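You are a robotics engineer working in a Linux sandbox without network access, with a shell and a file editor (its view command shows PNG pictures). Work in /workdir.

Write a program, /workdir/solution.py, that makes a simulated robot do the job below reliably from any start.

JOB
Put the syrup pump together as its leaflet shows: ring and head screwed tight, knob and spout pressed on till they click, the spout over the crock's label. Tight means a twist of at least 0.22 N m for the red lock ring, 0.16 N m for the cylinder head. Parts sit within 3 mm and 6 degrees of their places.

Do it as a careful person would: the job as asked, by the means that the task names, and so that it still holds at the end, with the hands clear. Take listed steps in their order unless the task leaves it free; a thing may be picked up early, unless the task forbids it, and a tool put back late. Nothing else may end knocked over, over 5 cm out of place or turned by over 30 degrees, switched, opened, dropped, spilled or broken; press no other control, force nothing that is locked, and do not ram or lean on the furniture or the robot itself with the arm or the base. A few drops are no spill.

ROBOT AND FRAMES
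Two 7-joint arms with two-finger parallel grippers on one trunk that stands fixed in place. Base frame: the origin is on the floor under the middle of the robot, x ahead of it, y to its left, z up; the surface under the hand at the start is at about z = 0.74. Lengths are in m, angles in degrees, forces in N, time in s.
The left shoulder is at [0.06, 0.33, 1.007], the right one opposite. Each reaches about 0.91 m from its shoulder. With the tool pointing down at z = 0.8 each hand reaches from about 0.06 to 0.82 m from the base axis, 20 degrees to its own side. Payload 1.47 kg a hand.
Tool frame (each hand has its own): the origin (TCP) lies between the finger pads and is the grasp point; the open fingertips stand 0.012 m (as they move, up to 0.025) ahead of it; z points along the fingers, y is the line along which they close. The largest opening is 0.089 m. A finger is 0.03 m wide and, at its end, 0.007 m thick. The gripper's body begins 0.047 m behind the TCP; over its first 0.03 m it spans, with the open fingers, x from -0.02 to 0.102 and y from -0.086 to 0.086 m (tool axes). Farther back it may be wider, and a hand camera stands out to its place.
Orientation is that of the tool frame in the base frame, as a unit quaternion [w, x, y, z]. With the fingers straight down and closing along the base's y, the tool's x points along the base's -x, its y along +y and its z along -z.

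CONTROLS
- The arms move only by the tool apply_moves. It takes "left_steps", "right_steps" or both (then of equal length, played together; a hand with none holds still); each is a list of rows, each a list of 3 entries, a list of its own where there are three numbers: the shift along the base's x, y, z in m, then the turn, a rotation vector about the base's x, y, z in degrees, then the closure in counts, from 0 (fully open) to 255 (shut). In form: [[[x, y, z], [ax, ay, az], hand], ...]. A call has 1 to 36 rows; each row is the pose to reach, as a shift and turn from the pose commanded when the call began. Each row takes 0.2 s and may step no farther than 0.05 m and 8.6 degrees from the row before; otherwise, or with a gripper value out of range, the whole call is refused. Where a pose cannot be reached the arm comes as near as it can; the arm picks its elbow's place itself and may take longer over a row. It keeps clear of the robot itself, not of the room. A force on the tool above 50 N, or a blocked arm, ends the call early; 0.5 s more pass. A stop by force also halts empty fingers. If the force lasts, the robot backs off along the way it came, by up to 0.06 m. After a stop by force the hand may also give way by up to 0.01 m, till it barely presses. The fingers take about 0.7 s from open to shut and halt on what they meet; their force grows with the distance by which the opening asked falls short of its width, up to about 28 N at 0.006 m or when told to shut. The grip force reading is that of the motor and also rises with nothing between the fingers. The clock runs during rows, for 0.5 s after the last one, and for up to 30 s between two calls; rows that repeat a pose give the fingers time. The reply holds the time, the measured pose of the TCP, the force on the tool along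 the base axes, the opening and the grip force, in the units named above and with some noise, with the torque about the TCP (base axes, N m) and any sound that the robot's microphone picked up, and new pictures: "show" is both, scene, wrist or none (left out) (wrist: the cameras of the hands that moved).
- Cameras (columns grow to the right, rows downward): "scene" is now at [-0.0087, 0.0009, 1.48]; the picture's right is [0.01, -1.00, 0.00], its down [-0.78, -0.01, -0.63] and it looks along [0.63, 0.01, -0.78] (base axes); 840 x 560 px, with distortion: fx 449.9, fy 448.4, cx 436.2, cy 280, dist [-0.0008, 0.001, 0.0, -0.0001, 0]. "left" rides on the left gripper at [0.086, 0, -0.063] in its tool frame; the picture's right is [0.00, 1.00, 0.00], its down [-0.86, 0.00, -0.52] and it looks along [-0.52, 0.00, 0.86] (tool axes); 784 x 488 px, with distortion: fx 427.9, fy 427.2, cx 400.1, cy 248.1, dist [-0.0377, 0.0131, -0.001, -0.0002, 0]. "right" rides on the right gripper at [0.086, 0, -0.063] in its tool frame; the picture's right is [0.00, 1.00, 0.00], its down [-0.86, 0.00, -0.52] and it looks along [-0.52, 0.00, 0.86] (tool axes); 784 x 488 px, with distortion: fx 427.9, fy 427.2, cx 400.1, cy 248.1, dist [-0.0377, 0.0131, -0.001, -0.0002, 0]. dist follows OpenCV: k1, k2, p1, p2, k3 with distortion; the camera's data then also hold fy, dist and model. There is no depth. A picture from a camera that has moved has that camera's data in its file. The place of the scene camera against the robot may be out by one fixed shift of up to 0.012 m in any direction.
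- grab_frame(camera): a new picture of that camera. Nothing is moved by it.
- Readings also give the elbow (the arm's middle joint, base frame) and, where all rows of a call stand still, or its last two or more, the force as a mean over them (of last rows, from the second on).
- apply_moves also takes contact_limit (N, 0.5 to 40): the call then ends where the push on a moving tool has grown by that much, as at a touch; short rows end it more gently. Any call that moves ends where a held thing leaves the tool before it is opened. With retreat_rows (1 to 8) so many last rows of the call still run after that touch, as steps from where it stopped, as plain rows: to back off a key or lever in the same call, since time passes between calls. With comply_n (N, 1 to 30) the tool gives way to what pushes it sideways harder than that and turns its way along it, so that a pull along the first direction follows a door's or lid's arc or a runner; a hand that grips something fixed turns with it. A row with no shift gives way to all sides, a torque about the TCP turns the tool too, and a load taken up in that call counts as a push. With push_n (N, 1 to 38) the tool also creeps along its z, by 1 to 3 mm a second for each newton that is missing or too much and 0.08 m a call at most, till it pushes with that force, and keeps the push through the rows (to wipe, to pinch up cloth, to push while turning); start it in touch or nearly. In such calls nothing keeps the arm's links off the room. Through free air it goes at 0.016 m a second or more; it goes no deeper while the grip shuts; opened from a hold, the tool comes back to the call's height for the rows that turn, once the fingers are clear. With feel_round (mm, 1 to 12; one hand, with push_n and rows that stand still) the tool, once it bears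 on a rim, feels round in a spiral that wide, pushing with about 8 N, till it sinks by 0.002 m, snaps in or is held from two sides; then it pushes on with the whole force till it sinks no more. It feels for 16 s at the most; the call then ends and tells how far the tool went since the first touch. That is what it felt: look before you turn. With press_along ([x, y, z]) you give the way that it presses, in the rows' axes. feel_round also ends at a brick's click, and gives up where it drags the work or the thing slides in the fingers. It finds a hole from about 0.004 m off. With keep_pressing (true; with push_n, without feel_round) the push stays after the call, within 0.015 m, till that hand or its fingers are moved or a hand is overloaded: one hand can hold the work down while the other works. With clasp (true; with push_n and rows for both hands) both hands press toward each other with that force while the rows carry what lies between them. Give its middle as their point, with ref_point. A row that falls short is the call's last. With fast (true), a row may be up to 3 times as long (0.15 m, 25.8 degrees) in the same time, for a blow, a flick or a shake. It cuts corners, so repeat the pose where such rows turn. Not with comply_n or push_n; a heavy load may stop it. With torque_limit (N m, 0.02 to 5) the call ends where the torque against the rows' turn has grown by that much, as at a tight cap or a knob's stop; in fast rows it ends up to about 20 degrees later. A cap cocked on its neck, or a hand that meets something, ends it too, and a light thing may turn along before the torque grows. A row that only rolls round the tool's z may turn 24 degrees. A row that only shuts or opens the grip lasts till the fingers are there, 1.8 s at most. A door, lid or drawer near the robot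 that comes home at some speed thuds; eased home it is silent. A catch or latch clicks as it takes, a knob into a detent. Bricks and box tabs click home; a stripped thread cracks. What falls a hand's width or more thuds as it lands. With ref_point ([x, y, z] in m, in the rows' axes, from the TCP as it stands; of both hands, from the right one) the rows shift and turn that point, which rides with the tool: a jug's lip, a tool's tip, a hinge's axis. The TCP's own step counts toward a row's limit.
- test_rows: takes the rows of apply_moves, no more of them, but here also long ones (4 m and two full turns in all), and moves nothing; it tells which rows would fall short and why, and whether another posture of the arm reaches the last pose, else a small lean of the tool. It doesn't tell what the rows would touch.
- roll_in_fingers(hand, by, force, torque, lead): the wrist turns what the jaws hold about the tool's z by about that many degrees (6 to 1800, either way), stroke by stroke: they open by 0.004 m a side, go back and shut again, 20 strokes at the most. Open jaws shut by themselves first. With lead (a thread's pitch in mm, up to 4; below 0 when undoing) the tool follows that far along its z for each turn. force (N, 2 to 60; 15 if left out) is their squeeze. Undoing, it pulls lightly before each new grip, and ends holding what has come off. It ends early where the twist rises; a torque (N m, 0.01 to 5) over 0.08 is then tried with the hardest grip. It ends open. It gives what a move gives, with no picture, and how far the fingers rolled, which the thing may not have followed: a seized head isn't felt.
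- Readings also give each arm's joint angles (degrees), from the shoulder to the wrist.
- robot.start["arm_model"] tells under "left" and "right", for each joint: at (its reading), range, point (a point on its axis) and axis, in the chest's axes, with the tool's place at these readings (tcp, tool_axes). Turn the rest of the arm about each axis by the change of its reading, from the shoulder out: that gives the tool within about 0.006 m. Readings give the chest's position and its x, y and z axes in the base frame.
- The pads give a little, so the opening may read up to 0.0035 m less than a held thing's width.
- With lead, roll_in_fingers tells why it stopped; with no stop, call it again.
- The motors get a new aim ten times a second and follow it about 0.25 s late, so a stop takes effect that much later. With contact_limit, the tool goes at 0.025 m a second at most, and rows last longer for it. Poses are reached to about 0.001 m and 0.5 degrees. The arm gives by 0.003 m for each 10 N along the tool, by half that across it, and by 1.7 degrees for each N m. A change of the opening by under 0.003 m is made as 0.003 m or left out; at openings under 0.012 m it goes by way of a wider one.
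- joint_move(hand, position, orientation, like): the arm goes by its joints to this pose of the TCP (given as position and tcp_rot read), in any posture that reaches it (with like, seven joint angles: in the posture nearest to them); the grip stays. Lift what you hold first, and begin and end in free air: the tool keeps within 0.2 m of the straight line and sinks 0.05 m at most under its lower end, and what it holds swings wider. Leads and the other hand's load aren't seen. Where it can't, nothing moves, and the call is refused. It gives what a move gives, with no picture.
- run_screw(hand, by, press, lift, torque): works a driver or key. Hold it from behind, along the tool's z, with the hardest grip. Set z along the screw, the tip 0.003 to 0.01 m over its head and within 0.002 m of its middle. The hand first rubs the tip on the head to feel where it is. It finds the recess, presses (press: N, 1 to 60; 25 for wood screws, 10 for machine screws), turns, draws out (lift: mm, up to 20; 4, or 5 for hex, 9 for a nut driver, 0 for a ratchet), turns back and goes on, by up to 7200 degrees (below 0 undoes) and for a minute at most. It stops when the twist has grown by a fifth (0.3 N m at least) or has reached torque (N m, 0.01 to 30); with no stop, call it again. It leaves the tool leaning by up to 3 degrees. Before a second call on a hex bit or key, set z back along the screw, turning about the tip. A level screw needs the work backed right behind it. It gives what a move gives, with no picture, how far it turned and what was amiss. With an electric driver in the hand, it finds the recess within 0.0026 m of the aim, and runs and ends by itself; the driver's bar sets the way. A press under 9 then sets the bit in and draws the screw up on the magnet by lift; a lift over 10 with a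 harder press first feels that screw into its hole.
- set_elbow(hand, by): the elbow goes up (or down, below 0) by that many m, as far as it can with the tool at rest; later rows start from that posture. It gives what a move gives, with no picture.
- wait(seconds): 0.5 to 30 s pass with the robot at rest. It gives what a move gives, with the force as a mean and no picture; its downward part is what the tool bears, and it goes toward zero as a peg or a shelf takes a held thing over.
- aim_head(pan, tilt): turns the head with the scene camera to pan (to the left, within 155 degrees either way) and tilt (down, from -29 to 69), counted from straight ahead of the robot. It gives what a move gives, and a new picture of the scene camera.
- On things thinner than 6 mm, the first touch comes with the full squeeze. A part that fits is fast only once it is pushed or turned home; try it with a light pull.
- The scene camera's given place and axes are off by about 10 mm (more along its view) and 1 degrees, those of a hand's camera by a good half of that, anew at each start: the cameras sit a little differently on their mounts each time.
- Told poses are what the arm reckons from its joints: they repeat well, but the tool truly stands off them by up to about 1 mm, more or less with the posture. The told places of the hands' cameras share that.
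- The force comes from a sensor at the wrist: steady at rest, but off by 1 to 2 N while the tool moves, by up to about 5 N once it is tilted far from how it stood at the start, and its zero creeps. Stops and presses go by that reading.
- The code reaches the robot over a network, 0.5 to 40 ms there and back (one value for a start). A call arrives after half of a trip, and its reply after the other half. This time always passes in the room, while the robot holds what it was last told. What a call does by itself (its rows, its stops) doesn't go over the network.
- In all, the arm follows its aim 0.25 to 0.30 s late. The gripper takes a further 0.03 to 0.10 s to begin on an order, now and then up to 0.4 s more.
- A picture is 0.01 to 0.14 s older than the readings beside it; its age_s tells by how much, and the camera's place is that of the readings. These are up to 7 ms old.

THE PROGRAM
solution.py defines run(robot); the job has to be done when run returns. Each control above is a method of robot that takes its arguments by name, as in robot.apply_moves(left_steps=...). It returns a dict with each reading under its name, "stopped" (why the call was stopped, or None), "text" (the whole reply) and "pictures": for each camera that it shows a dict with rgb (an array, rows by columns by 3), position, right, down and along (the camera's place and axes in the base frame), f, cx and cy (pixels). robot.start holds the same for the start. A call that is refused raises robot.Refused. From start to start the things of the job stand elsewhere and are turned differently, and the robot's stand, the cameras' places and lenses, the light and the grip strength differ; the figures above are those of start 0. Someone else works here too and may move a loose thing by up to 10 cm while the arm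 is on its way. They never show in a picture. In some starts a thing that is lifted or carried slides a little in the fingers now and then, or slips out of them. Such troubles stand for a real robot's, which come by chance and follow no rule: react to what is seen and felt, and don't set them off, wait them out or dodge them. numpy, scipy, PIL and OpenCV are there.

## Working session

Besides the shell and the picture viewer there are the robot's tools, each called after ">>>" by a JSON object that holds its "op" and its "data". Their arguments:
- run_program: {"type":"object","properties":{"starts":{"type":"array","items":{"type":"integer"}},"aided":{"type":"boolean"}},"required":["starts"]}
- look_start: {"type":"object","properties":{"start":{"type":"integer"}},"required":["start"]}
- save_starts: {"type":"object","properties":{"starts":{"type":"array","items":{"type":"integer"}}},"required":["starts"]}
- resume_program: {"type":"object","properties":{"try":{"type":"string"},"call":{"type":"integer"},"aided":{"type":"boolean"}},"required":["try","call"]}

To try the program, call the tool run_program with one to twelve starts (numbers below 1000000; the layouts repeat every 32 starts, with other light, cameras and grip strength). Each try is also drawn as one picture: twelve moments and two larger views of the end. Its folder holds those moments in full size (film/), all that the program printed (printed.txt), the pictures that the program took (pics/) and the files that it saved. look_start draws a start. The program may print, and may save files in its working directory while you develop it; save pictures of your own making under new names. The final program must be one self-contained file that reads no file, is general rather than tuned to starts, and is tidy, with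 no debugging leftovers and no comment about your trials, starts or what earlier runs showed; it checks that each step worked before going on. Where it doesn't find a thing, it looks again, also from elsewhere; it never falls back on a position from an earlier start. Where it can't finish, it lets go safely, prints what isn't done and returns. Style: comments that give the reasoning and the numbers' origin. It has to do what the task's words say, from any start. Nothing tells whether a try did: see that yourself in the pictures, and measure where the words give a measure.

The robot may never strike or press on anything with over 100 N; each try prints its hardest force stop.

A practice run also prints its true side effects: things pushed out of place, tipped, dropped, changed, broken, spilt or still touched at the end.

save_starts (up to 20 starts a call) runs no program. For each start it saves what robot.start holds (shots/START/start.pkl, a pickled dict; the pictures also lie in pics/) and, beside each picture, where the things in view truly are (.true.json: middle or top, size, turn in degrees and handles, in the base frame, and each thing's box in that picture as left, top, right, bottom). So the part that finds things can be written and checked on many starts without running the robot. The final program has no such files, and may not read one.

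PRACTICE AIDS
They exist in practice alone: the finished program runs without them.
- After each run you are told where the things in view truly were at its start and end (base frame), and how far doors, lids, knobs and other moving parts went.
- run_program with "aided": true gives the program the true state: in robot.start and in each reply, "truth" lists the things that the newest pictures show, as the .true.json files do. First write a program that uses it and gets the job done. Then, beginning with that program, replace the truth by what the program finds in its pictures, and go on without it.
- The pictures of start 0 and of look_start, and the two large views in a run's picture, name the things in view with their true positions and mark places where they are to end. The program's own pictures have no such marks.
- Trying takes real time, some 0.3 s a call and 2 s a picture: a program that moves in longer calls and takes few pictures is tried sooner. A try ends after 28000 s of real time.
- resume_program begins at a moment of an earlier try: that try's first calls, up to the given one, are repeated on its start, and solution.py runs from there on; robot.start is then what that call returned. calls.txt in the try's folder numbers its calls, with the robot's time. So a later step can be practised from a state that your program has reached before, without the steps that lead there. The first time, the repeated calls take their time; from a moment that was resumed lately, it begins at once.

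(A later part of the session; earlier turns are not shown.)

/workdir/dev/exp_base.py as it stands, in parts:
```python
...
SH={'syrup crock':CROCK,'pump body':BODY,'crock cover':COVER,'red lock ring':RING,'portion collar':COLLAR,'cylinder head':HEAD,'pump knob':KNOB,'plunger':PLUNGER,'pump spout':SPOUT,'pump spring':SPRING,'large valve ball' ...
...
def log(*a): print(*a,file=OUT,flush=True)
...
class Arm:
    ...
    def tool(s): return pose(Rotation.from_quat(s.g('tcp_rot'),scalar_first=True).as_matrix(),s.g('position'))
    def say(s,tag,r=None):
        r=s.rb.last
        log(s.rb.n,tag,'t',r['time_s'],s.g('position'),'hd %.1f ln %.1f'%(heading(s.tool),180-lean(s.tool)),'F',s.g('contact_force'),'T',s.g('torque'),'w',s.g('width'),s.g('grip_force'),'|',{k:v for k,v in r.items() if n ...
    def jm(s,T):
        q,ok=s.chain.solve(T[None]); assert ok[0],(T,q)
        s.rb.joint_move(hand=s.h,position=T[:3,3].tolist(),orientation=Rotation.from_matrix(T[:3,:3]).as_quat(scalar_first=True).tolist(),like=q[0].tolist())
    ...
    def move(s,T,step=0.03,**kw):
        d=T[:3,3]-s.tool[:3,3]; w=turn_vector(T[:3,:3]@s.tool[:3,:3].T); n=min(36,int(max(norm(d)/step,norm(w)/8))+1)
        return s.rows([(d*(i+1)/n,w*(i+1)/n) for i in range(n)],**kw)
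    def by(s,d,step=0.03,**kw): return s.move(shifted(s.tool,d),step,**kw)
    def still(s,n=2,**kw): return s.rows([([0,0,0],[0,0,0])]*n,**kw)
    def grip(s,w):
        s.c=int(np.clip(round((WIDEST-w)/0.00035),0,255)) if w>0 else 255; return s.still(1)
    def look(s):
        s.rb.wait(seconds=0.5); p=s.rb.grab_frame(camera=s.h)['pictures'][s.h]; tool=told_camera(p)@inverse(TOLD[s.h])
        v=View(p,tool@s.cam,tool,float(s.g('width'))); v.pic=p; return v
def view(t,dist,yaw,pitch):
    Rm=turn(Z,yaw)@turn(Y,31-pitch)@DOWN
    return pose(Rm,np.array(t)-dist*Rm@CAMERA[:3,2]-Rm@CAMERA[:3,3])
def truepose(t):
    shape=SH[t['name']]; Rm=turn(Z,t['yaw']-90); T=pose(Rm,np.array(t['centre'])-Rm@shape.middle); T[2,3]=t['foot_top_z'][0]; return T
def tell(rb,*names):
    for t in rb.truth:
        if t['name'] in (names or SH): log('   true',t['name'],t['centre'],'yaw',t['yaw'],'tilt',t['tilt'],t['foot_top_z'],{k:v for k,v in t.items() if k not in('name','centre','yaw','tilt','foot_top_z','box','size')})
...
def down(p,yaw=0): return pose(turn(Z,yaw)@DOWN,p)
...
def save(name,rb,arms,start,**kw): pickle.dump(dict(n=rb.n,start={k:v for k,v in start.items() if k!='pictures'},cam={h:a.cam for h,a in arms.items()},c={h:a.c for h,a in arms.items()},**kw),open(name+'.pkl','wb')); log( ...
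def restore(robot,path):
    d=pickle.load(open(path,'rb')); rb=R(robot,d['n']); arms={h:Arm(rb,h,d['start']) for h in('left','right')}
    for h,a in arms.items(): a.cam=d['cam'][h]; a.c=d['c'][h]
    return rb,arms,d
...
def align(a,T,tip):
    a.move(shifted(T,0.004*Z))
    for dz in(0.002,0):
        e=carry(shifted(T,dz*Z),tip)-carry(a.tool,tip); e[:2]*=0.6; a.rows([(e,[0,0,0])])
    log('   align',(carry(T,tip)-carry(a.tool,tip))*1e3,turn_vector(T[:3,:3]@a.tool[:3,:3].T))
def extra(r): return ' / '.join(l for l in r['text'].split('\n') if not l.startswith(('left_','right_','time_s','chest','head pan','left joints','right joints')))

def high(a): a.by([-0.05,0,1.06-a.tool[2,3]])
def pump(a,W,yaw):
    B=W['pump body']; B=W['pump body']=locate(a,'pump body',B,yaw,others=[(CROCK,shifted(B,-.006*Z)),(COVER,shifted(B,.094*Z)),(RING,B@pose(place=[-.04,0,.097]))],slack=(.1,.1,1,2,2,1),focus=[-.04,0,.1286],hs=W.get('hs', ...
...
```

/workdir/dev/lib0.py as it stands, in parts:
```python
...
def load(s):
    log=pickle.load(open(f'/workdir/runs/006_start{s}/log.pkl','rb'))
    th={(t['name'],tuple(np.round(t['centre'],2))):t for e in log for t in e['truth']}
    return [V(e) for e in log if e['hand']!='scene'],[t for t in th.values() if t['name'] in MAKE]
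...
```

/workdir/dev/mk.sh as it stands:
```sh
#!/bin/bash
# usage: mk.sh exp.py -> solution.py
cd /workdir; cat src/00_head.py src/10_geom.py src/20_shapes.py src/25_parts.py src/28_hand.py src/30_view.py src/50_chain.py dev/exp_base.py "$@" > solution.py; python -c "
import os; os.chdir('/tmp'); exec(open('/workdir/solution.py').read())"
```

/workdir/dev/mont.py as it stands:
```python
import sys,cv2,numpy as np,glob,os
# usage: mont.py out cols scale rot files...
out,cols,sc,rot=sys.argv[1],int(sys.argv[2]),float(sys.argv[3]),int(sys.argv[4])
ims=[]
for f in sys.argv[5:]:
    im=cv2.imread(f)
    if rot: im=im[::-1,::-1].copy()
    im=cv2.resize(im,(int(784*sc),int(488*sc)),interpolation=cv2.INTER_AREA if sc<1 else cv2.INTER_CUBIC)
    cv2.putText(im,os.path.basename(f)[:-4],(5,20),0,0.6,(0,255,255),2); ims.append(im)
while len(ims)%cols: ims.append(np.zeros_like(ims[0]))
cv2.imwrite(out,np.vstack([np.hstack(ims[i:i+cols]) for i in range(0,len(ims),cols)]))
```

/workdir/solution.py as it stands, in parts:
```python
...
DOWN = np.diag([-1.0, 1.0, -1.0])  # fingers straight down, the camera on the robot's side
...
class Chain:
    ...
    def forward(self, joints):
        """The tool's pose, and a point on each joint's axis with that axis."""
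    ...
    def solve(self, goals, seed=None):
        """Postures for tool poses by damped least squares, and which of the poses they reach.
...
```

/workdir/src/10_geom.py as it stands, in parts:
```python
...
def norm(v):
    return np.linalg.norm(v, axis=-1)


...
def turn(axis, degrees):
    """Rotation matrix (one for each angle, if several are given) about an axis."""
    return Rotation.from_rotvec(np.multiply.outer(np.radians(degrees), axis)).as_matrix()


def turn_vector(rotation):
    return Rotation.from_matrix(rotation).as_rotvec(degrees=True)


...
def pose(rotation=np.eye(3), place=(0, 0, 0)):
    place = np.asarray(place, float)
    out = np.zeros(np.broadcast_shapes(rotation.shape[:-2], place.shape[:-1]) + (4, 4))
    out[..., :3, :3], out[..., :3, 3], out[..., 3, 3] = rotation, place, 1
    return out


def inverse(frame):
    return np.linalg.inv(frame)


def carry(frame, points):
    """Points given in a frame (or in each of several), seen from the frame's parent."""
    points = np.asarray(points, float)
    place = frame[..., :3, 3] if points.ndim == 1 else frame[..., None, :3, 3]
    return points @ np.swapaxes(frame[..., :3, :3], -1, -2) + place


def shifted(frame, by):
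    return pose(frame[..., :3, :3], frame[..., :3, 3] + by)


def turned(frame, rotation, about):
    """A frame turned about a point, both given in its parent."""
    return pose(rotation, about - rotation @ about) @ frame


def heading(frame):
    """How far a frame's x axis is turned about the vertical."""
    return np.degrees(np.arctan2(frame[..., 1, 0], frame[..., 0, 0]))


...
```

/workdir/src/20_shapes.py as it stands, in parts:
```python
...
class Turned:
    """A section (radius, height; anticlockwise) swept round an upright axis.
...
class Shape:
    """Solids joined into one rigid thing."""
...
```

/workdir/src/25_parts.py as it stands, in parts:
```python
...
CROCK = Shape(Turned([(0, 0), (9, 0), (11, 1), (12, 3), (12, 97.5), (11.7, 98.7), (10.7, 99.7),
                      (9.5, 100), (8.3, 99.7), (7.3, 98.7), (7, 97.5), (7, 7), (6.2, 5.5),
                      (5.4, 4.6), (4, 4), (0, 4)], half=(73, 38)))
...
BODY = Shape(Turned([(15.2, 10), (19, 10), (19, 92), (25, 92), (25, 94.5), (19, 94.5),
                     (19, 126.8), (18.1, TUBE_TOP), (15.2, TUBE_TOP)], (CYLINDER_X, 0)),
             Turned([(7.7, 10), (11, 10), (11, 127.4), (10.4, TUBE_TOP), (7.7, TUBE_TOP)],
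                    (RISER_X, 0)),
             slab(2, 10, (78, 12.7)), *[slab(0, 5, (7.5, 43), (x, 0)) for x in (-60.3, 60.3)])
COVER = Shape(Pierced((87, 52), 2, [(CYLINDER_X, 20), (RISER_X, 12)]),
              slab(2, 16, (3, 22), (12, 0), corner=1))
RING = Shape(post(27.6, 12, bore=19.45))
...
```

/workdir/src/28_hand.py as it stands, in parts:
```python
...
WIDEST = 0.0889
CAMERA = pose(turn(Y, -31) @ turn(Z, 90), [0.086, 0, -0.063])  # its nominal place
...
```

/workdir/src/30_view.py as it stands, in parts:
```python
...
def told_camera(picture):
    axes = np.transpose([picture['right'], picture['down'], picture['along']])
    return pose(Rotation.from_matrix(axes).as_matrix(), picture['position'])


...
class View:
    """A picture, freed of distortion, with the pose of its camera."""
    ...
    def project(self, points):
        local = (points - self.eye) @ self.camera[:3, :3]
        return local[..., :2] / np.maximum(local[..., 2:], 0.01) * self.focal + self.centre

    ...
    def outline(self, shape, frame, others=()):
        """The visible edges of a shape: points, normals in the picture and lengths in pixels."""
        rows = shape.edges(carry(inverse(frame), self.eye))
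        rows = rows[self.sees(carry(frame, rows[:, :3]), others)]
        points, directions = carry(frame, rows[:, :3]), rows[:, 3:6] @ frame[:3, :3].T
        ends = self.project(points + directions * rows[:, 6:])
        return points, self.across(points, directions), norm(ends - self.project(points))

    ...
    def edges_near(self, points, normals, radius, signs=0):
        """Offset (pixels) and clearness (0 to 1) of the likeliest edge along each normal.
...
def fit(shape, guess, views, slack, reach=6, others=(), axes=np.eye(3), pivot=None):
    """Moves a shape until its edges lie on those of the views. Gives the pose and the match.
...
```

```bash
cd /workdir; cut -c1-200 $(ls -d runs/* | tail -1)/log.txt | sed 's/ t [0-9.]* / /; s/  */ /g'
```

```text
 fit pump body [0.5725 0.0844 0.7445] 168.8 m 0.24 vs true [ 1.4952 -0.5854 -1.4777]
 fit small valve ball [ 0.7194 -0.1239 0.7481] -126.0 m 0.57 vs true [ 1.436 -1.9175 0.1015]
215 shut small valve ball [ 0.7184 -0.1237 0.7746] hd 150.0 ln 0.5 F [-0.6 1.2 2.5] T [ 0.06 -0.01 -0.02] w 0.0129 27.6 | {}
217 up [ 0.6885 -0.1239 0.9308] hd 150.0 ln 0.5 F [0.4 0.1 0.8] T [-0.01 0.05 -0.01] w 0.0129 28.1 | {}
 inhand small valve ball m 0.72 [ 0.4024 -0.3892 0.0571] [-0.7375 -0.3531 -0.9611]
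 align [ 0.0199 -0.6306 -1.4066] [ 0.0079 0.4725 -0.0929]
 true pump body [0.571, 0.085, 0.81] yaw -101.0 tilt 0 [0.746, 0.875] {}
 true small valve ball [0.522, 0.096, 0.881] yaw -36.0 tilt 0 [0.875, 0.888] {}
226 let go [0.5218 0.0949 0.8993] hd 150.1 ln 0.5 F [ 0.5 -0.3 0.8] T [ 0.04 0.06 -0.01] w 0.0252 0.0 | {}

 true small valve ball [0.523, 0.096, 0.859] yaw -32.0 tilt 41 [0.849, 0.87] {}
 fit large valve ball [ 0.6831 -0.0995 0.7479] 120.0 m 0.61 vs true [ 1.0741 -1.5405 -0.073 ]
241 shut large valve ball [ 0.6876 -0.0943 0.7859] hd 149.8 ln 1.7 F [ 3.8 4.4 11.4] T [ 0.25 -0.12 -0.02] w 0.0167 28.0 | {}
 STOP 242 apply_moves stopped in row 3 (right hand): the held thing left the tool; the commanded pose is now the measured one
243 up [ 0.6521 -0.0997 0.9294] hd 149.7 ln 0.2 F [ 0.2 -0.6 0.1] T [ 0.07 0.02 -0.01] w 0.0 22.6 | {}
 inhand large valve ball m 0.16 [0.3128 0.8573 0.025 ] [ 1.6914 -0.2358 -0.0724]
 align [-0.2841 0.4377 -0.0114] [-0.251 -0.0514 0.0178]
 true pump body [0.571, 0.085, 0.81] yaw -101.0 tilt 0 [0.746, 0.875] {}
 true large valve ball [0.682, -0.099, 0.757] yaw -149.0 tilt 10 [0.746, 0.769] {}
252 let go [0.619 0.0814 0.9119] hd 150.0 ln 0.4 F [ 0.2 -0.1 0.2] T [ 0.02 0.02 -0.01] w 0.0347 0.1 | {}

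 true large valve ball [0.682, -0.099, 0.757] yaw -149.0 tilt 10 [0.746, 0.769] {}
SAVED s5 256
268 shut pump spring [0.71 0.0994 0.8139] hd 110.1 ln 0.1 F [-0.2 0.1 0.4] T [-0.03 -0.05 -0.01] w 0.0275 28.0 | {}
270 up [0.6798 0.0992 0.9793] hd 110.1 ln 0.1 F [-0.3 0.2 -0.2] T [-0.04 -0.05 -0.01] w 0.0275 27.9 | {}
 align [ 0.1615 -0.0194 0.0914] [-0.216 0.2912 0.3691]
 true pump body [0.571, 0.085, 0.81] yaw -101.0 tilt 0 [0.746, 0.875] {}
 true pump spring [0.613, 0.076, 0.912] yaw -178.0 tilt 0 [0.877, 0.947] {}
 STOP 277 apply_moves stopped in row 4 (left hand): the force on the tool changed by as much as was asked; the commanded pose now lies on the row's line, as far along as the tool got
277 spring in [0.6114 0.0764 0.9489] hd 109.6 ln 0.4 F [-0.3 0.2 0.6] T [-0.03 -0.02 0. ] w 0.0275 27.7 | {}

 true pump spring [0.603, 0.085, 0.901] yaw -171.0 tilt 22 [0.861, 0.94] {}
SAVED s6 282
 fit plunger [ 0.6095 -0.1206 0.7484] 163.0 m 0.64 vs true [-0.4933 -1.6101 0.4199]
294 shut plunger [ 0.6091 -0.1201 0.8434] hd -179.9 ln 0.4 F [ 0.3 -0.2 1. ] T [ 0.02 0.01 -0.01] w 0.0116 27.7 | {}
296 up [ 0.5791 -0.1196 0.9983] hd -180.0 ln 0.3 F [ 0.5 0. -0.2] T [ 0. 0.06 -0.01] w 0.0116 28.1 | {}
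 inhand plunger m 0.66 [-0.2164 -1.9457 -0.0207] [-1.2501 0.5332 -0.0687]
 align [-0.103 -0.898 -0.8945] [-0.4584 -0.4584 -0.3438]
 true pump body [0.571, 0.086, 0.81] yaw -101.0 tilt 0 [0.746, 0.875] {}
 true plunger [0.609, 0.079, 0.927] yaw -104.0 tilt 1 [0.88, 0.975] {}
 STOP 305 apply_moves stopped in row 5 (right hand): the force on the tool changed by as much as was asked; the commanded pose now lies on the row's line, as far along as the tool got
305 plunger in [0.6121 0.0764 0.9651] hd -179.7 ln 0.5 F [ 0.5 -0.1 0.8] T [ 0.03 0. -0.01] w 0.0116 28.1 | {}
[0.6107 0.0764 0.968 ]
 true pump spring [0.642, 0.435, 0.76] yaw -35.0 tilt 101 [0.737, 0.784] {}
 true plunger [0.61, 0.078, 0.919] yaw -104.0 tilt 1 [0.872, 0.967] {}
SAVED s7 311
```

```bash
cd /workdir/runs/013_start9; ls pics | grep -v json | tr '\n' ' '; F=($(ls pics/*.png)); n=${#F[@]}; python ../../dev/mont.py ../../dev/a.png 2 0.9 0 ${F[4]} ${F[8]} ${F[$((n-7))]} ${F[$((n-3))]} ${F[$((n-2))]} ${F[9]}
```

```text
231_left.png 239_right.png 242_right.png 249_right.png 252_right.png 261_right.png 267_right.png 271_right.png 277_right.png 280_right.png 288_right.png 294_right.png 299_right.png 305_left.png 308_left.png 321_left.png 326_left.png 333_right.png 336_right.png 344_right.png 350_right.png 357_right.png 
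```

View /workdir/dev/a.png

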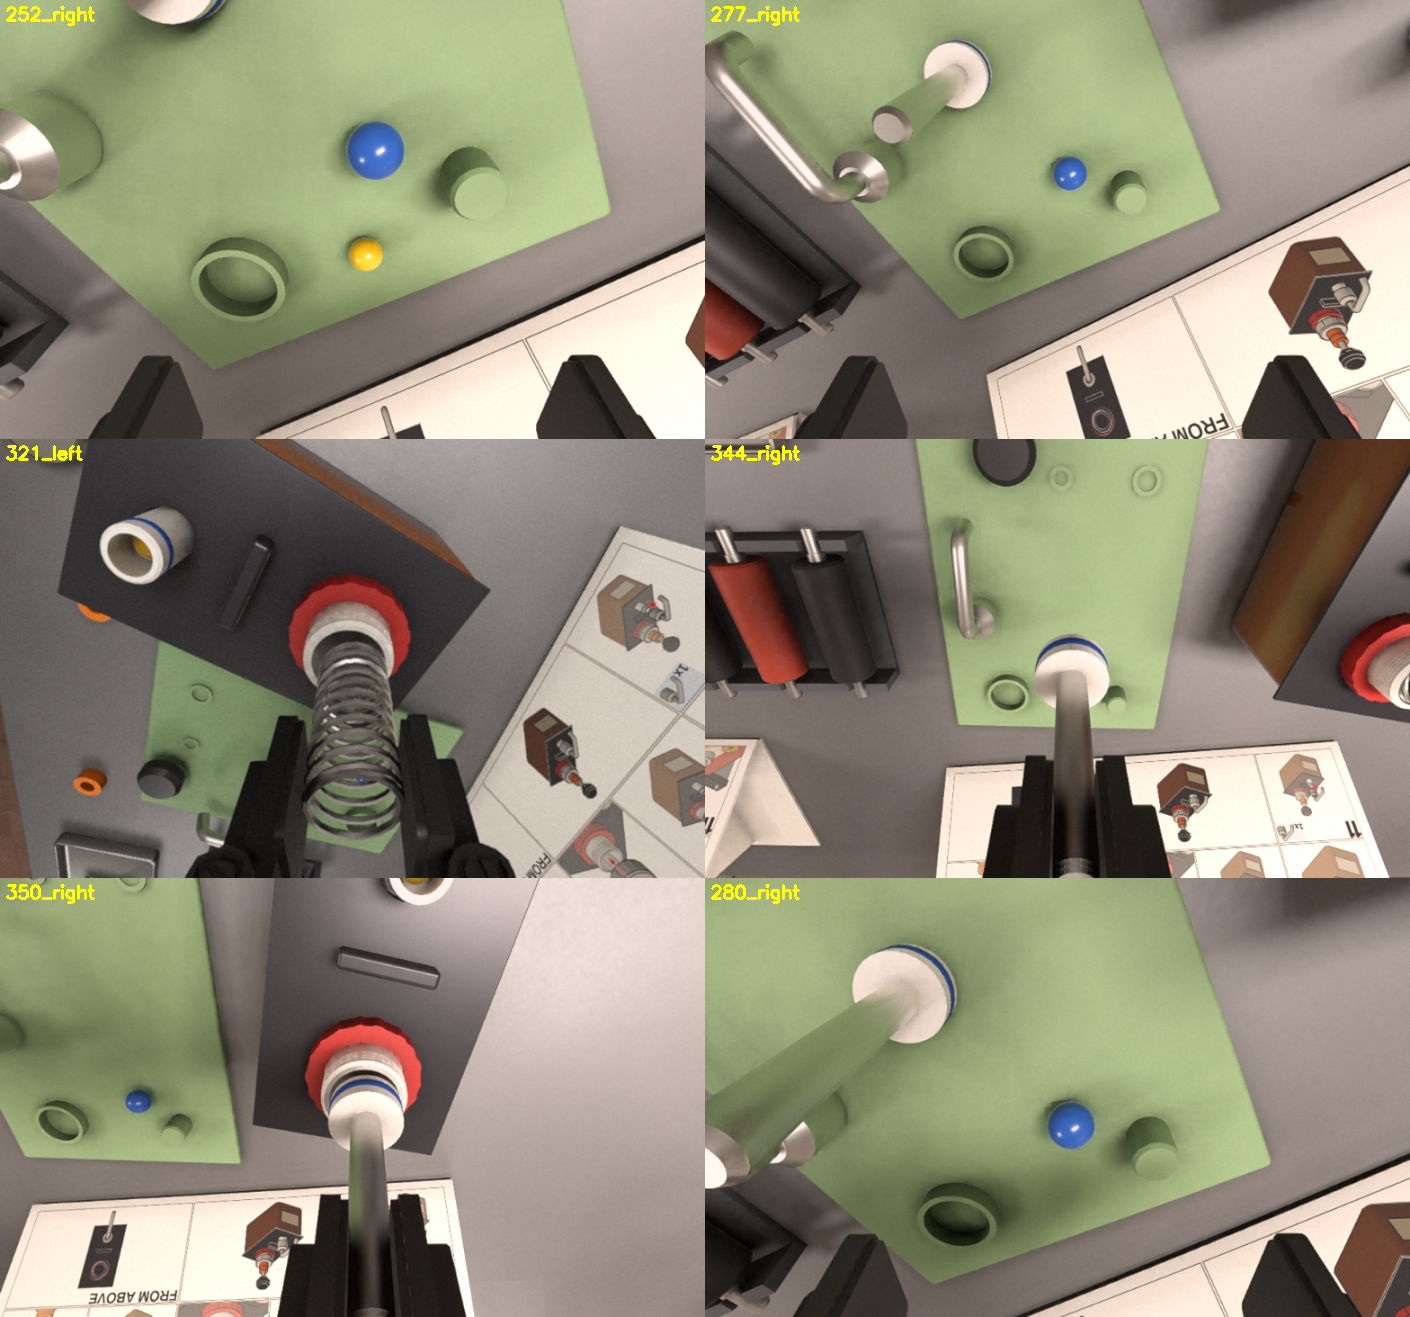

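```bash
cd /workdir; python - <<'EOF'
s=open('dev/exp_base.py').read()
s=s[:s.index("def pump(")]+'''
DATA=[]
def keep(tag,vs,**kw): DATA.append(dict(tag=tag,views=[(v.pic,v.camera,v.tool,v.opening) for v in vs],**kw)); pickle.dump(DATA,open('data.pkl','wb'))
def measure(a,name,T,yaw,others=(),slack=(.01,.01,1,3,3,2),focus=None,hh=.06,sh=None):
    sh=sh or SH[name]; top=carry(T,np.r_[0,0,sh.height] if focus is None else focus); vs=[]
    a.jm(down([min(top[0]-0.04,0.6),top[1],max(1.06,top[2]+hh)],yaw))
    for d in(-45,45,0): a.move(down(top+hh*Z,yaw+d)); vs.append(a.look())
    c=[truepose(t) for t in a.rb.truth if t['name']==name]
    T0=min(c,key=lambda U:norm(U[:3,3]-T[:3,3])) if c else T
    if name=='pump spout': T0=turned(shifted(T0,.003*Z),turn(T0[:3,1],3),carry(T0,sh.middle))
    F,m=fit(sh,T0,vs,slack,3,others); log('   fit',name,F[:3,3],'%.1f'%heading(F),'m %.2f'%m,'vs true',((F-T0)[:3,3]*1e3).round(1)); keep(name,vs,F=F,T0=T0); return F
def pump(a,W,yaw):
    B=W['pump body']; B=W['pump body']=measure(a,'pump body',B,yaw,others=[(CROCK,shifted(B,-.006*Z)),(COVER,shifted(B,.094*Z)),(RING,B@pose(place=[-.04,0,.097]))],slack=(.05,.05,1,3,3,2),focus=[-.04,0,.1286]); high(a); return B
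def fetch(a,W,name,yaw,z,opening,target,key=None,gap=.004,w=0,hh=.07,yaw2=None):
    a.grip(WIDEST); P=measure(a,name,W[key or name],yaw,hh=hh)
    G=down(carry(P,[0,0,z]),yaw); a.grip(opening); a.move(shifted(G,0.03*Z)); a.move(G,0.01); before=a.tool; a.grip(w); a.say('shut '+name)
    v0=a.look(); held=inverse(before)@P; log('   held',held[:3,3]*1e3); held[1,3]=0; a.by(0.08*Z); a.by([-.03,0,target[2]+z+.03-a.tool[2,3]])
    T=down(target,yaw if yaw2 is None else yaw2); T=shifted(T,target-carry(T,held[:3,3])); a.move(shifted(T,0.03*Z)); align(a,shifted(T,gap*Z),held[:3,3]); keep('held '+name,[v0,a.look()],held=held); tell(a.rb,name,'red lock ring'); return T
'''
open('dev/exp_base.py','w').write(s)
EOF
cat > dev/exp6.py <<'EOF'
def run(robot):
    rb,arms,d=restore(robot,'/workdir/runs/013_start9/s5.pkl'); W=d['W']; st=d['start']; a=arms['right']; a.grip(WIDEST)
    B=pump(a,W,0); cyl=carry(B,[-.04,0,.1286])
    T=fetch(a,W,'large valve ball',20,.027,.035,cyl,gap=.001,hh=.12); a.grip(.035); a.say('let go'); log(extra(rb.last)); high(a); a.jm(view(cyl,.2,0,0)); a.look(); tell(rb,'large valve ball')
    a.jm(a.park); a=arms['left']; save('s5',rb,arms,st,W=W)
    B=pump(a,W,-100); cyl=carry(B,[-.04,0,.1286])
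    T=fetch(a,W,'pump spring',-90,.075,.05,cyl,hh=.1); a.move(shifted(T,-.047*Z),.003,contact_limit=3); a.say('spring in'); a.grip(.05); log(extra(rb.last)); high(a); a.jm(view(cyl,.2,-90,0)); a.look(); tell(rb,'pump spring')
    a.jm(a.park); a=arms['right']; a.grip(WIDEST); save('s6',rb,arms,st,W=W)
    B=pump(a,W,0); cyl=carry(B,[-.04,0,.1286])
    T=fetch(a,W,'plunger',0,.095,.04,cyl); a.still(); save('s7',rb,arms,st,W=W,T=T); a.move(shifted(T,-.066*Z),.003,contact_limit=3); a.say('plunger in'); log(T[:3,3]); a.look(); tell(rb,'plunger','pump spring')
    for f in(3,6,10):
        if a.tool[2,3]>T[2,3]-.02: a.still(5,push_n=f); a.say('push %d'%f)
    a.look(); tell(rb,'plunger','pump spring')
    a.still(); save('s8',rb,arms,st,W=W,T=T)
EOF
dev/mk.sh dev/exp6.py
```

```text
(no output)
```

>>> {"op": "resume_program", "data": {"try": "runs/013_start9", "call": 256, "aided": true}}

```text
start 9: the program crashed; ended at 383 s after 1 calls; force stops 0; side effects: none; picture: runs/014_start9/film.png
truly, at the start (base frame, m): syrup crock middle [0.57, 0.073, 0.79], turned -84.0 degrees; pump body middle [0.602, 0.207, 0.804], turned -89.0 degrees; crock cover middle [0.66, 0.352, 0.748], turned -92.0 degrees; large valve ball middle [0.682, -0.098, 0.757], turned -150.0 degrees; small valve ball middle [0.718, -0.122, 0.754], turned -36.0 degrees; pump spring middle [0.71, 0.099, 0.775], turned -177.0 degrees; plunger middle [0.61, -0.119, 0.795], turned -107.0 degrees; portion collar middle [0.432, -0.213, 0.746], turned -39.0 degrees; portion collar middle [0.442, -0.006, 0.746], turned -160.0 degrees; red lock ring middle [0.423, 0.191, 0.746], turned 9.0 degrees; cylinder head middle [0.411, 0.108, 0.748], turned 5.0 degrees; pump knob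 middle [0.505, -0.16, 0.761], turned 38.0 degrees; pump spout middle [0.592, -0.191, 0.775], turned -92.0 degrees; crumb pan middle [0.45, -0.4, 0.749], turned -90.0 degrees; black roller middle [0.625, -0.305, 0.765], turned -90.0 degrees; drying board middle [0.617, -0.127, 0.754], turned -92.0 degrees
truly, at the end (base frame, m): syrup crock middle [0.573, 0.086, 0.79], turned -101.0 degrees; pump body middle [0.571, 0.085, 0.81], turned -101.0 degrees; crock cover middle [0.571, 0.084, 0.848], turned -102.0 degrees; large valve ball middle [0.682, -0.099, 0.757], turned -149.0 degrees; pump spring middle [0.71, 0.099, 0.775], turned -177.0 degrees; plunger middle [0.61, -0.119, 0.795], turned -107.0 degrees; portion collar middle [0.432, -0.213, 0.746], turned -39.0 degrees; portion collar middle [0.442, -0.006, 0.746], turned -160.0 degrees; red lock ring middle [0.61, 0.077, 0.849], turned -16.0 degrees; cylinder head middle [0.411, 0.108, 0.748], turned 5.0 degrees; pump knob middle [0.505, -0.16, 0.761], turned 38.0 degrees; pump spout middle [0.591, -0.191, 0.775], turned -92.0 degrees; brass thumb nut middle [0.43, -0.542, 0.748], turned -90.0 degrees; brass thumb nut middle [0.43, -0.604, 0.748], turned -90.0 degrees; crumb pan middle [0.45, -0.4, 0.749], turned -90.0 degrees; green nozzle cap middle [0.43, -0.666, 0.75], turned -90.0 degrees
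Traceback (most recent call last):
  File "solution.py", line 742, in run
    B=pump(a,W,0); cyl=carry(B,[-.04,0,.1286])
  File "solution.py", line 734, in pump
    B=W['pump body']; B=W['pump body']=measure(a,'pump body',B,yaw,others=[(CROCK,shifted(B,-.006*Z)),(COVER,shifted(B,.094*Z)),(RING,B@pose(place=[-.04,0,.097]))],slack=(.05,.05,1,3,3,2),focus=[-.04,0,.1286]); high(a); return B
                                       ~~~~~~~^^^^^^^^^^^^^^^^^^^^^^^^^^^^^^^^^^^^^^^^^^^^^^^^^^^^^^^^^^^^^^^^^^^^^^^^^^^^^^^^^^^^^^^^^^^^^^^^^^^^^^^^^^^^^^^^^^^^^^^^^^^^^^^^^^^^^^^^^^^^^^^^^^^^^^^^^^^^^^^^^^^
  File "solution.py", line 727, in measure
    a.jm(down([min(top[0]-0.04,0.6),top[1],max(1.06,top[2]+hh)],yaw))
    ~~~~^^^^^^^^^^^^^^^^^^^^^^^^^^^^^^^^^^^^^^^^^^^^^^^^^^^^^^^^^^^^^
  File "solution.py", line 659, in jm
    q,ok=s.chain.solve(T[None]); assert ok[0],(T,q)
                                        ~~^^^
AssertionError: (array([[-1.    ,  0.    ,  0.    ,  0.5718],
       [ 0.    ,  1.    ,  0.    ,  0.0766],
       [ 0.    ,  0.    , -1.    ,  1.06  ],
       [ 0.    ,  0.    ,  0.    ,  1.    ]]), array([[  38.4713,   51.113 ,    0.0002,   30.    ,   -0.0019,  103.6045, -141.5465]]))
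```

```bash
cd /workdir; cut -c1-200 $(ls -d runs/* | tail -1)/log.txt | sed 's/ t [0-9.]* / /; s/  */ /g'
```

```text
(no output)
```

```bash
cd /workdir; python - <<'EOF'
s=open('dev/exp_base.py').read()
s=s.replace("    a.jm(down([min(top[0]-0.04,0.6),top[1],max(1.06,top[2]+hh)],yaw))","    r=(top-a.chain.shoulder)[:2]; a.jm(down([*(a.chain.shoulder[:2]+r*min(1,.6/norm(r))),1.02],yaw))")
s=s.replace("def high(a): a.by([-0.05,0,1.06-a.tool[2,3]])","def high(a): a.by(.035*Z); a.by([-0.04,.04*a.sg,1.02-a.tool[2,3]])")
s=s.replace("a.by(0.08*Z); a.by([-.03,0,target[2]+z+.03-a.tool[2,3]])","a.by(0.08*Z); a.by([-.03,0,target[2]+z+.02-a.tool[2,3]])").replace("a.move(shifted(T,0.03*Z)); align(a,shifted(T,gap","a.move(shifted(T,0.02*Z)); align(a,shifted(T,gap")
open('dev/exp_base.py','w').write(s)
s=open('dev/exp6.py').read()
s=s.replace("a.jm(view(cyl,.2,0,0))","a.jm(view(cyl,.2,-140,0))").replace("a.jm(view(cyl,.2,-90,0))","a.jm(view(cyl,.2,160,0))")
open('dev/exp6.py','w').write(s)
EOF
dev/mk.sh dev/exp6.py; cat > /tmp/t.py <<'EOF'
import os; os.chdir('/tmp'); exec(open('/workdir/solution.py').read())
st=pickle.load(open('/workdir/shots/9/start.pkl','rb')); a=Arm(None,'left',st); print(a.chain.shoulder,a.chain.low,a.chain.high)
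rs=np.arange(.2,.95,.005)
for tilt in(0,10,20,30,45):
    row=[]
    for z in(.765,.82,.88,.92,.96,1.0,1.04,1.08,1.12):
        G=pose(turn(Y,-tilt)@turn(Z,180)@DOWN,np.c_[a.chain.shoulder[0]+rs,0*rs+.33,0*rs+z]); q,ok=a.chain.solve(G); row.append('%.2f-%.3f'%(rs[ok].min(),rs[ok].max()))
    print(tilt,row)
q,ok=a.chain.solve(pose(turn(Z,180)@DOWN,[.7,.33,.765])[None]); print(q); print(a.chain.forward(q)[1])
EOF
python /tmp/t.py
```

```text
[0.0601 0.33   1.007 ] [-175. -116. -175.   -3. -175.  -95. -175.] [175. 118. 175. 181. 175. 178. 175.]
0 ['0.24-0.720', '0.22-0.720', '0.20-0.710', '0.20-0.700', '0.20-0.690', '0.20-0.675', '0.20-0.660', '0.20-0.635', '0.20-0.610']
10 ['0.28-0.765', '0.27-0.760', '0.24-0.755', '0.20-0.745', '0.20-0.735', '0.20-0.725', '0.20-0.705', '0.20-0.690', '0.20-0.665']
20 ['0.31-0.800', '0.31-0.800', '0.29-0.795', '0.26-0.790', '0.20-0.780', '0.20-0.770', '0.20-0.755', '0.20-0.740', '0.20-0.715']
30 ['0.33-0.830', '0.35-0.835', '0.34-0.835', '0.32-0.830', '0.28-0.820', '0.20-0.810', '0.20-0.800', '0.20-0.785', '0.20-0.765']
45 ['0.33-0.860', '0.37-0.870', '0.39-0.875', '0.38-0.870', '0.37-0.870', '0.34-0.865', '0.25-0.855', '0.20-0.845', '0.20-0.830']
[[-0.0044 46.9086 -0.0001 82.4095 -0.0004 50.6881 -0.0033]]
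[[[0.0601 0.33   1.007 ]
  [0.0601 0.33   1.007 ]
  [0.274  0.3299 1.2072]
  [0.3099 0.33   1.1688]
  [0.6239 0.33   1.0118]
  [0.6239 0.33   1.0118]
  [0.7    0.33   0.9148]]]
```

>>> {"op": "resume_program", "data": {"try": "runs/013_start9", "call": 256, "aided": true}}

```text
start 9: the program crashed; ended at 403 s after 14 calls; force stops 0; side effects: none; picture: runs/015_start9/film.png
truly, at the start (base frame, m): syrup crock middle [0.57, 0.073, 0.79], turned -84.0 degrees; pump body middle [0.602, 0.207, 0.804], turned -89.0 degrees; crock cover middle [0.66, 0.352, 0.748], turned -92.0 degrees; large valve ball middle [0.682, -0.098, 0.757], turned -150.0 degrees; small valve ball middle [0.718, -0.122, 0.754], turned -36.0 degrees; pump spring middle [0.71, 0.099, 0.775], turned -177.0 degrees; plunger middle [0.61, -0.119, 0.795], turned -107.0 degrees; portion collar middle [0.432, -0.213, 0.746], turned -39.0 degrees; portion collar middle [0.442, -0.006, 0.746], turned -160.0 degrees; red lock ring middle [0.423, 0.191, 0.746], turned 9.0 degrees; cylinder head middle [0.411, 0.108, 0.748], turned 5.0 degrees; pump knob middle [0.505, -0.16, 0.761], turned 38.0 degrees; pump spout middle [0.592, -0.191, 0.775], turned -92.0 degrees; crumb pan middle [0.45, -0.4, 0.749], turned -90.0 degrees; black roller middle [0.625, -0.305, 0.765], turned -90.0 degrees; drying board middle [0.617, -0.127, 0.754], turned -92.0 degrees
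truly, at the end (base frame, m): syrup crock middle [0.573, 0.086, 0.79], turned -101.0 degrees; pump body middle [0.571, 0.085, 0.81], turned -101.0 degrees; crock cover middle [0.571, 0.084, 0.848], turned -102.0 degrees; large valve ball middle [0.682, -0.099, 0.757], turned -149.0 degrees; small valve ball middle [0.523, 0.096, 0.859], turned -32.0 degrees; pump spring middle [0.71, 0.099, 0.775], turned -177.0 degrees; plunger middle [0.61, -0.119, 0.795], turned -107.0 degrees; portion collar middle [0.432, -0.213, 0.746], turned -39.0 degrees; portion collar middle [0.442, -0.006, 0.746], turned -160.0 degrees; red lock ring middle [0.61, 0.077, 0.849], turned -16.0 degrees; cylinder head middle [0.411, 0.108, 0.748], turned 5.0 degrees; pump knob middle [0.505, -0.16, 0.761], turned 38.0 degrees; pump spout middle [0.591, -0.191, 0.775], turned -92.0 degrees; drying board middle [0.617, -0.127, 0.754], turned -92.0 degrees; syrup pump leaflet middle [0.889, -0.035, 0.873], turned -85.0 degrees; black thumb nut middle [0.565, 0.712, 0.822], turned -90.0 degrees
Traceback (most recent call last):
  File "solution.py", line 743, in run
    T=fetch(a,W,'large valve ball',20,.027,.035,cyl,gap=.001,hh=.12); a.grip(.035); a.say('let go'); log(extra(rb.last)); high(a); a.jm(view(cyl,.2,-140,0)); a.look(); tell(rb,'large valve ball')
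  File "solution.py", line 736, in fetch
    a.grip(WIDEST); P=measure(a,name,W[key or name],yaw,hh=hh)
                      ~~~~~~~^^^^^^^^^^^^^^^^^^^^^^^^^^^^^^^^^
  File "solution.py", line 727, in measure
    r=(top-a.chain.shoulder)[:2]; a.jm(down([*(a.chain.shoulder[:2]+r*min(1,.6/norm(r))),1.02],yaw))
                                  ~~~~^^^^^^^^^^^^^^^^^^^^^^^^^^^^^^^^^^^^^^^^^^^^^^^^^^^^^^^^^^^^^^
  File "solution.py", line 659, in jm
    q,ok=s.chain.solve(T[None]); assert ok[0],(T,q)
                                        ~~^^^
AssertionError: (array([[-0.9397, -0.342 ,  0.    ,  0.6221],
       [-0.342 ,  0.9397,  0.    , -0.1203],
       [ 0.    ,  0.    , -1.    ,  1.02  ],
       [ 0.    ,  0.    ,  0.    ,  1.    ]]), array([[  20.4659,   25.4439,   -0.0002,   74.4019,   -0.0016,   80.151 , -179.5523]]))
```

```bash
cd /workdir; cut -c1-200 $(ls -d runs/* | tail -1)/log.txt | sed 's/ t [0-9.]* / /; s/  */ /g'
```

```text
 fit pump body [0.5714 0.085 0.7466] 168.1 m 0.18 vs true [0.4 0. 0.6]
```

```bash
cd /workdir; cat > dev/lib.py <<'EOF'
import pickle,glob,sys,time,os
for f in sorted(glob.glob('/workdir/src/*.py')): exec(compile(open(f).read(),f,'exec'))
np.set_printoptions(suppress=True,linewidth=200,precision=3)
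def crop(v,shape,T,size=300,others=(),pad=1.25,draw=True):
    P,n,w=v.outline(shape,T,others); c=v.project(P if len(P)>20 and others else carry(T,shape.skin)); m=(c.min(0)+c.max(0))/2; r=(c.max(0)-c.min(0)).max()/2*pad; k=size/2/r
    A=np.array([[k,0,size/2-k*m[0]],[0,k,size/2-k*m[1]]])
    im=cv2.warpAffine(v.rgb,A,(size,size),flags=cv2.INTER_CUBIC)[:,:,::-1].copy()
    if draw and len(P):
        d,q=v.edges_near(P,n,2)
        for u,g in zip(v.project(P),q*np.exp(-(d/1.6)**2)): cv2.circle(im,tuple(np.round((A@[*u,1])*8).astype(int)),6,(0,255,0) if g>.3 else (255,0,255),-1,cv2.LINE_AA,3)
    return im
def sheet(ims,cols,f='/workdir/dev/a.png'):
    ims=list(ims)
    while len(ims)%cols: ims.append(0*ims[0])
    cv2.imwrite(f,np.vstack([np.hstack(ims[i:i+cols]) for i in range(0,len(ims),cols)]))
def dif(A,B): return np.r_[turn_vector(A[:3,:3]@B[:3,:3].T),(A-B)[:3,3]*1e3].round(2)
EOF
cat > /tmp/t.py <<'EOF'
exec(open('/workdir/dev/lib.py').read())
d=pickle.load(open('/workdir/runs/015_start9/data.pkl','rb'))[0]; vs=[View(*v) for v in d['views']]; B=d['F']
o=[(CROCK,shifted(B,-.006*Z)),(COVER,shifted(B,.094*Z)),(RING,B@pose(place=[-.04,0,.097]))]
sheet([crop(v,BODY,B,500,o) for v in vs],3)
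EOF
python /tmp/t.py
```

```text
(no output)
```

View /workdir/dev/a.png

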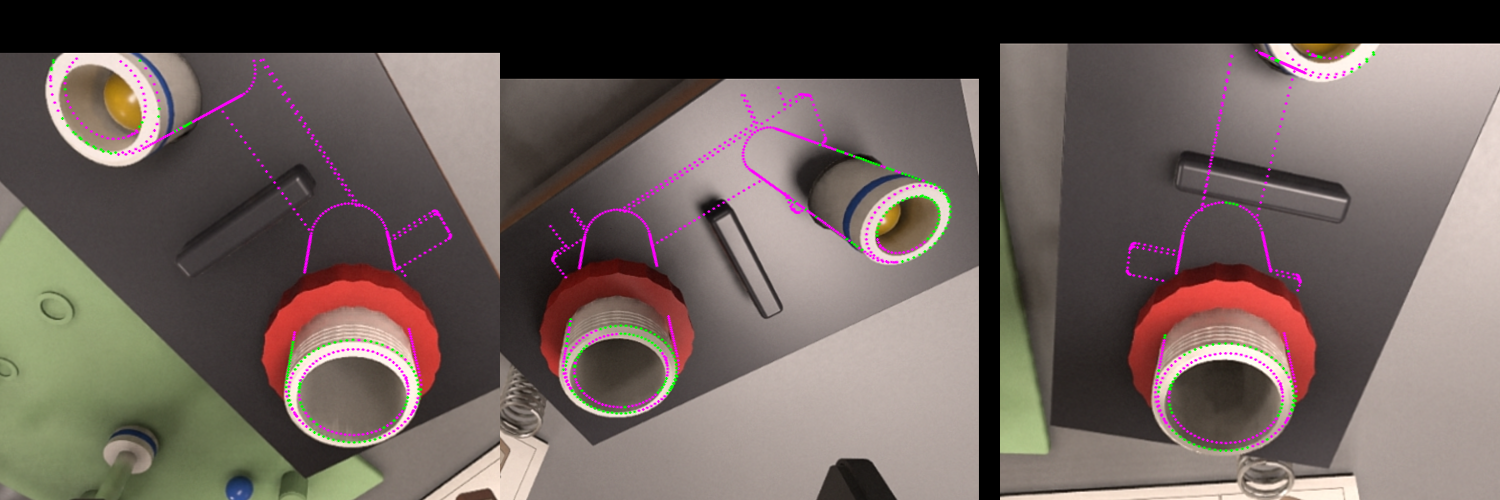

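```bash
cd /workdir; cat > /tmp/t.py <<'EOF'
exec(open('/workdir/dev/lib.py').read())
d=pickle.load(open('/workdir/runs/015_start9/data.pkl','rb'))[0]; vs=[View(*v) for v in d['views']]; B=d['F']
for r in('007','008','009'):
    c=pickle.load(open(f'/workdir/runs/{r}_start9/s1.pkl','rb'))['cam']; print(r,dif(c['left'],CAMERA),dif(c['right'],CAMERA))
TOP=Shape(Turned([(15.2,109),(19,109),(19,126.8),(18.1,128.6),(15.2,128.6)],(-40,0)),Turned([(7.7,96),(11,96),(11,127.4),(10.4,128.6),(7.7,128.6)],(50,0)))
F,m=fit(TOP,d['T0'],vs,(.05,.05,1,3,3,2),3); print(dif(F,d['T0']),m)
ims=[]
for v in vs:
    G,m=fit(TOP,F,[v],(.05,.05,1,3,3,3),3); G,m=fit(TOP,G,[v],(.05,.05,1,3,3,3),2); print(dif(G,d['T0']),m,'in tool',v.tool[:3,:3].T@(G-F)[:3,3]*1e3); ims.append(crop(v,TOP,G,500,pad=1))
sheet([crop(v,TOP,F,500,pad=1) for v in vs]+ims,3)
EOF
python /tmp/t.py
```

```text
007 [-0.33  0.06  0.56 -3.28  2.29  2.21] [ 0.13 -0.08  0.2  -0.69 -2.05 15.47]
008 [-0.35  0.05  0.54 -3.29  2.25  2.26] [ 0.11 -0.09  0.18 -0.71 -2.09 15.51]
009 [-0.27  0.11  0.55 -3.35  2.36  2.2 ] [ 0.11 -0.03  0.2  -0.77 -2.08 15.44]
[-0.04 -0.06 -1.09  0.89 -0.51  1.24] 0.3395401816147506
[-0.02 -0.03 -1.91  0.84 -0.14  2.65] 0.4580353147779834 in tool [ 0.292  0.218 -1.408]
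[-0.07 -0.06 -0.49  1.6  -1.18  2.9 ] 0.5951316845986332 in tool [-0.014 -0.974 -1.66 ]
[-0.04 -0.04 -0.61  1.26 -1.09  2.57] 0.5555076284436435 in tool [-0.359 -0.586 -1.326]
```

View /workdir/dev/a.png

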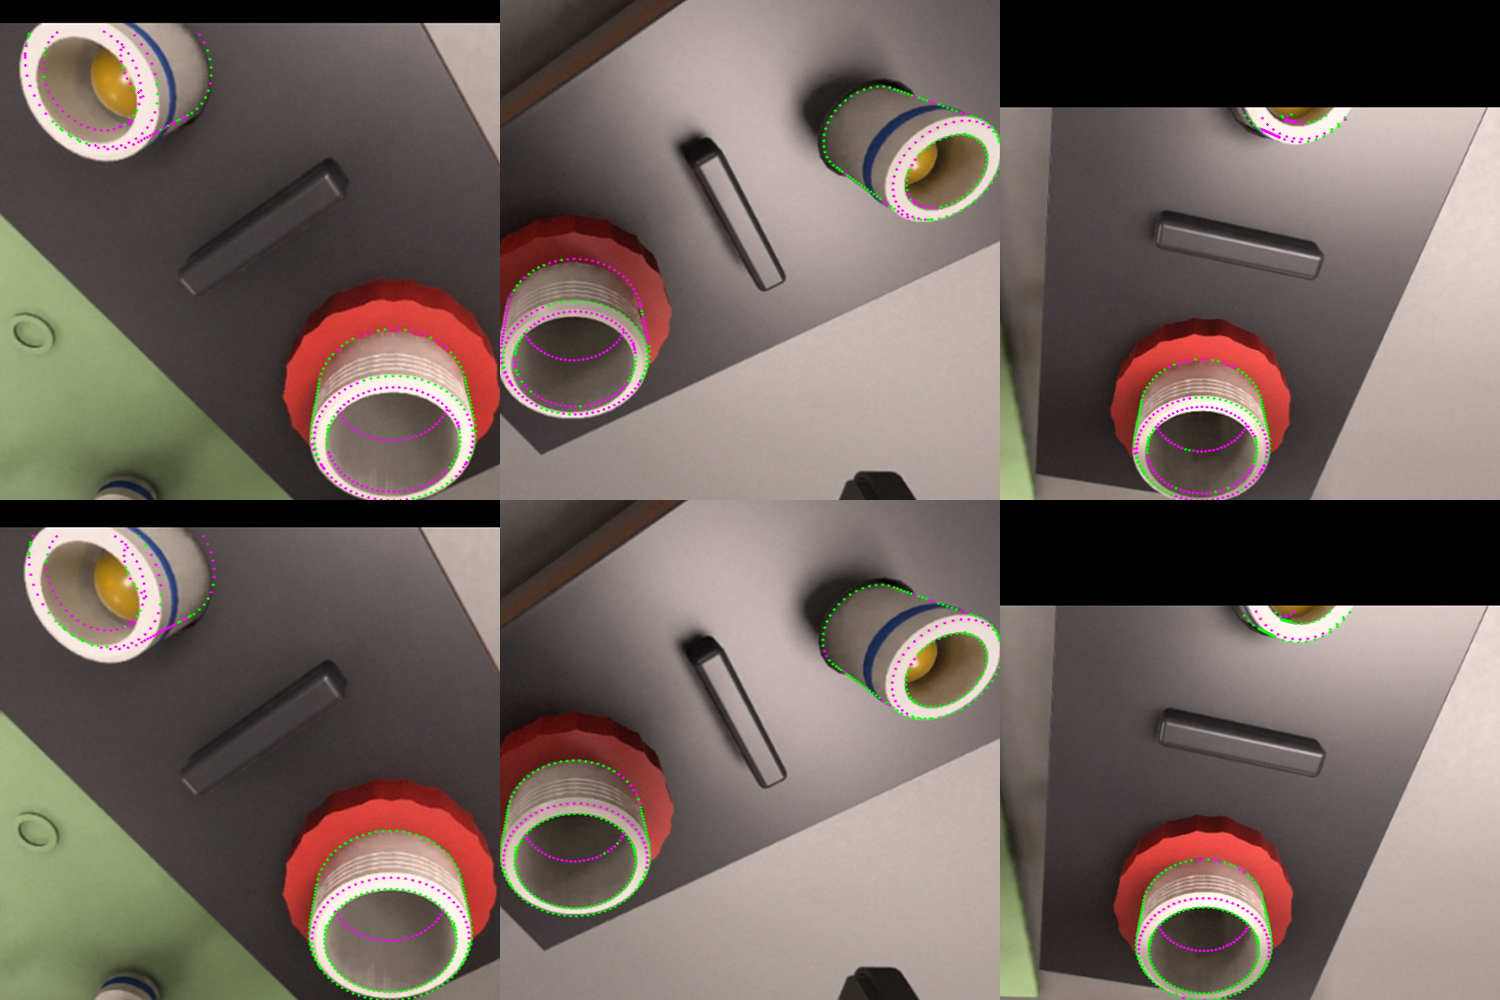

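```bash
cd /workdir; cat > /tmp/t.py <<'EOF'
exec(open('/workdir/dev/lib.py').read())
import json
for s in(9,12,0):
    st=pickle.load(open(f'/workdir/shots/{s}/start.pkl','rb'))
    for h in('left','right'):
        tool=pose(Rotation.from_quat(st[h+'_tcp_rot'],scalar_first=True).as_matrix(),st[h+'_position']); p=st['pictures'][h]; print(s,h,dif(inverse(tool)@told_camera(p),CAMERA),p['f'],p['fy'],p['cx'],p['cy'],p['dist'])
FC=pickle.load(open('/workdir/dev/fc.pkl','rb'))
for k,c in FC.items():
    b=pickle.load(open(f'/workdir/dev/cal2_{k[0]}.pkl','rb'))[k[1]]; print(k,dif(c,CAMERA),dif(c,b))
d=pickle.load(open('/workdir/runs/015_start9/data.pkl','rb'))[0]
for v in d['views']: print(v[2][:3,3]*1e3)
print(carry(d['T0'],[-.04,0,.1286])*1e3)
EOF
python /tmp/t.py; cd runs/009_start9/pics; python ../../../dev/mont.py ../../../dev/a.png 3 0.65 0 01*_right.png
```

```text
9 left [ 0.02 -0.11 -0.05 -0.58 -0.14  0.87] 427.9 427.2 400.1 248.1 [-0.038  0.013 -0.001 -0.     0.   ]
9 right [ 0.03 -0.13 -0.    1.51 -0.18 -1.53] 427.9 427.2 400.1 248.1 [-0.038  0.013 -0.001 -0.     0.   ]
12 left [-0.04 -0.14  0.07 -0.7   0.02  0.9 ] 427.9 427.2 400.1 248.1 [-0.038  0.013 -0.001 -0.     0.   ]
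12 right [-0.02 -0.08 -0.01  1.77 -0.38 -1.78] 427.9 427.2 400.1 248.1 [-0.038  0.013 -0.001 -0.     0.   ]
0 left [-0.07 -0.06 -0.03 -0.38 -0.1   0.87] 427.9 427.2 400.1 248.1 [-0.038  0.013 -0.001 -0.     0.   ]
0 right [-0.03 -0.05  0.02  1.7  -0.3  -1.6 ] 427.9 427.2 400.1 248.1 [-0.038  0.013 -0.001 -0.     0.   ]Traceback (most recent call last):
  File "/tmp/t.py", line 9, in <module>
    b=pickle.load(open(f'/workdir/dev/cal2_{k[0]}.pkl','rb'))[k[1]]; print(k,dif(c,CAMERA),dif(c,b))
                  ~~~~^^^^^^^^^^^^^^^^^^^^^^^^^^^^^^^^^^^^^^
FileNotFoundError: [Errno 2] No such file or directory: '/workdir/dev/cal2_0.pkl'
```

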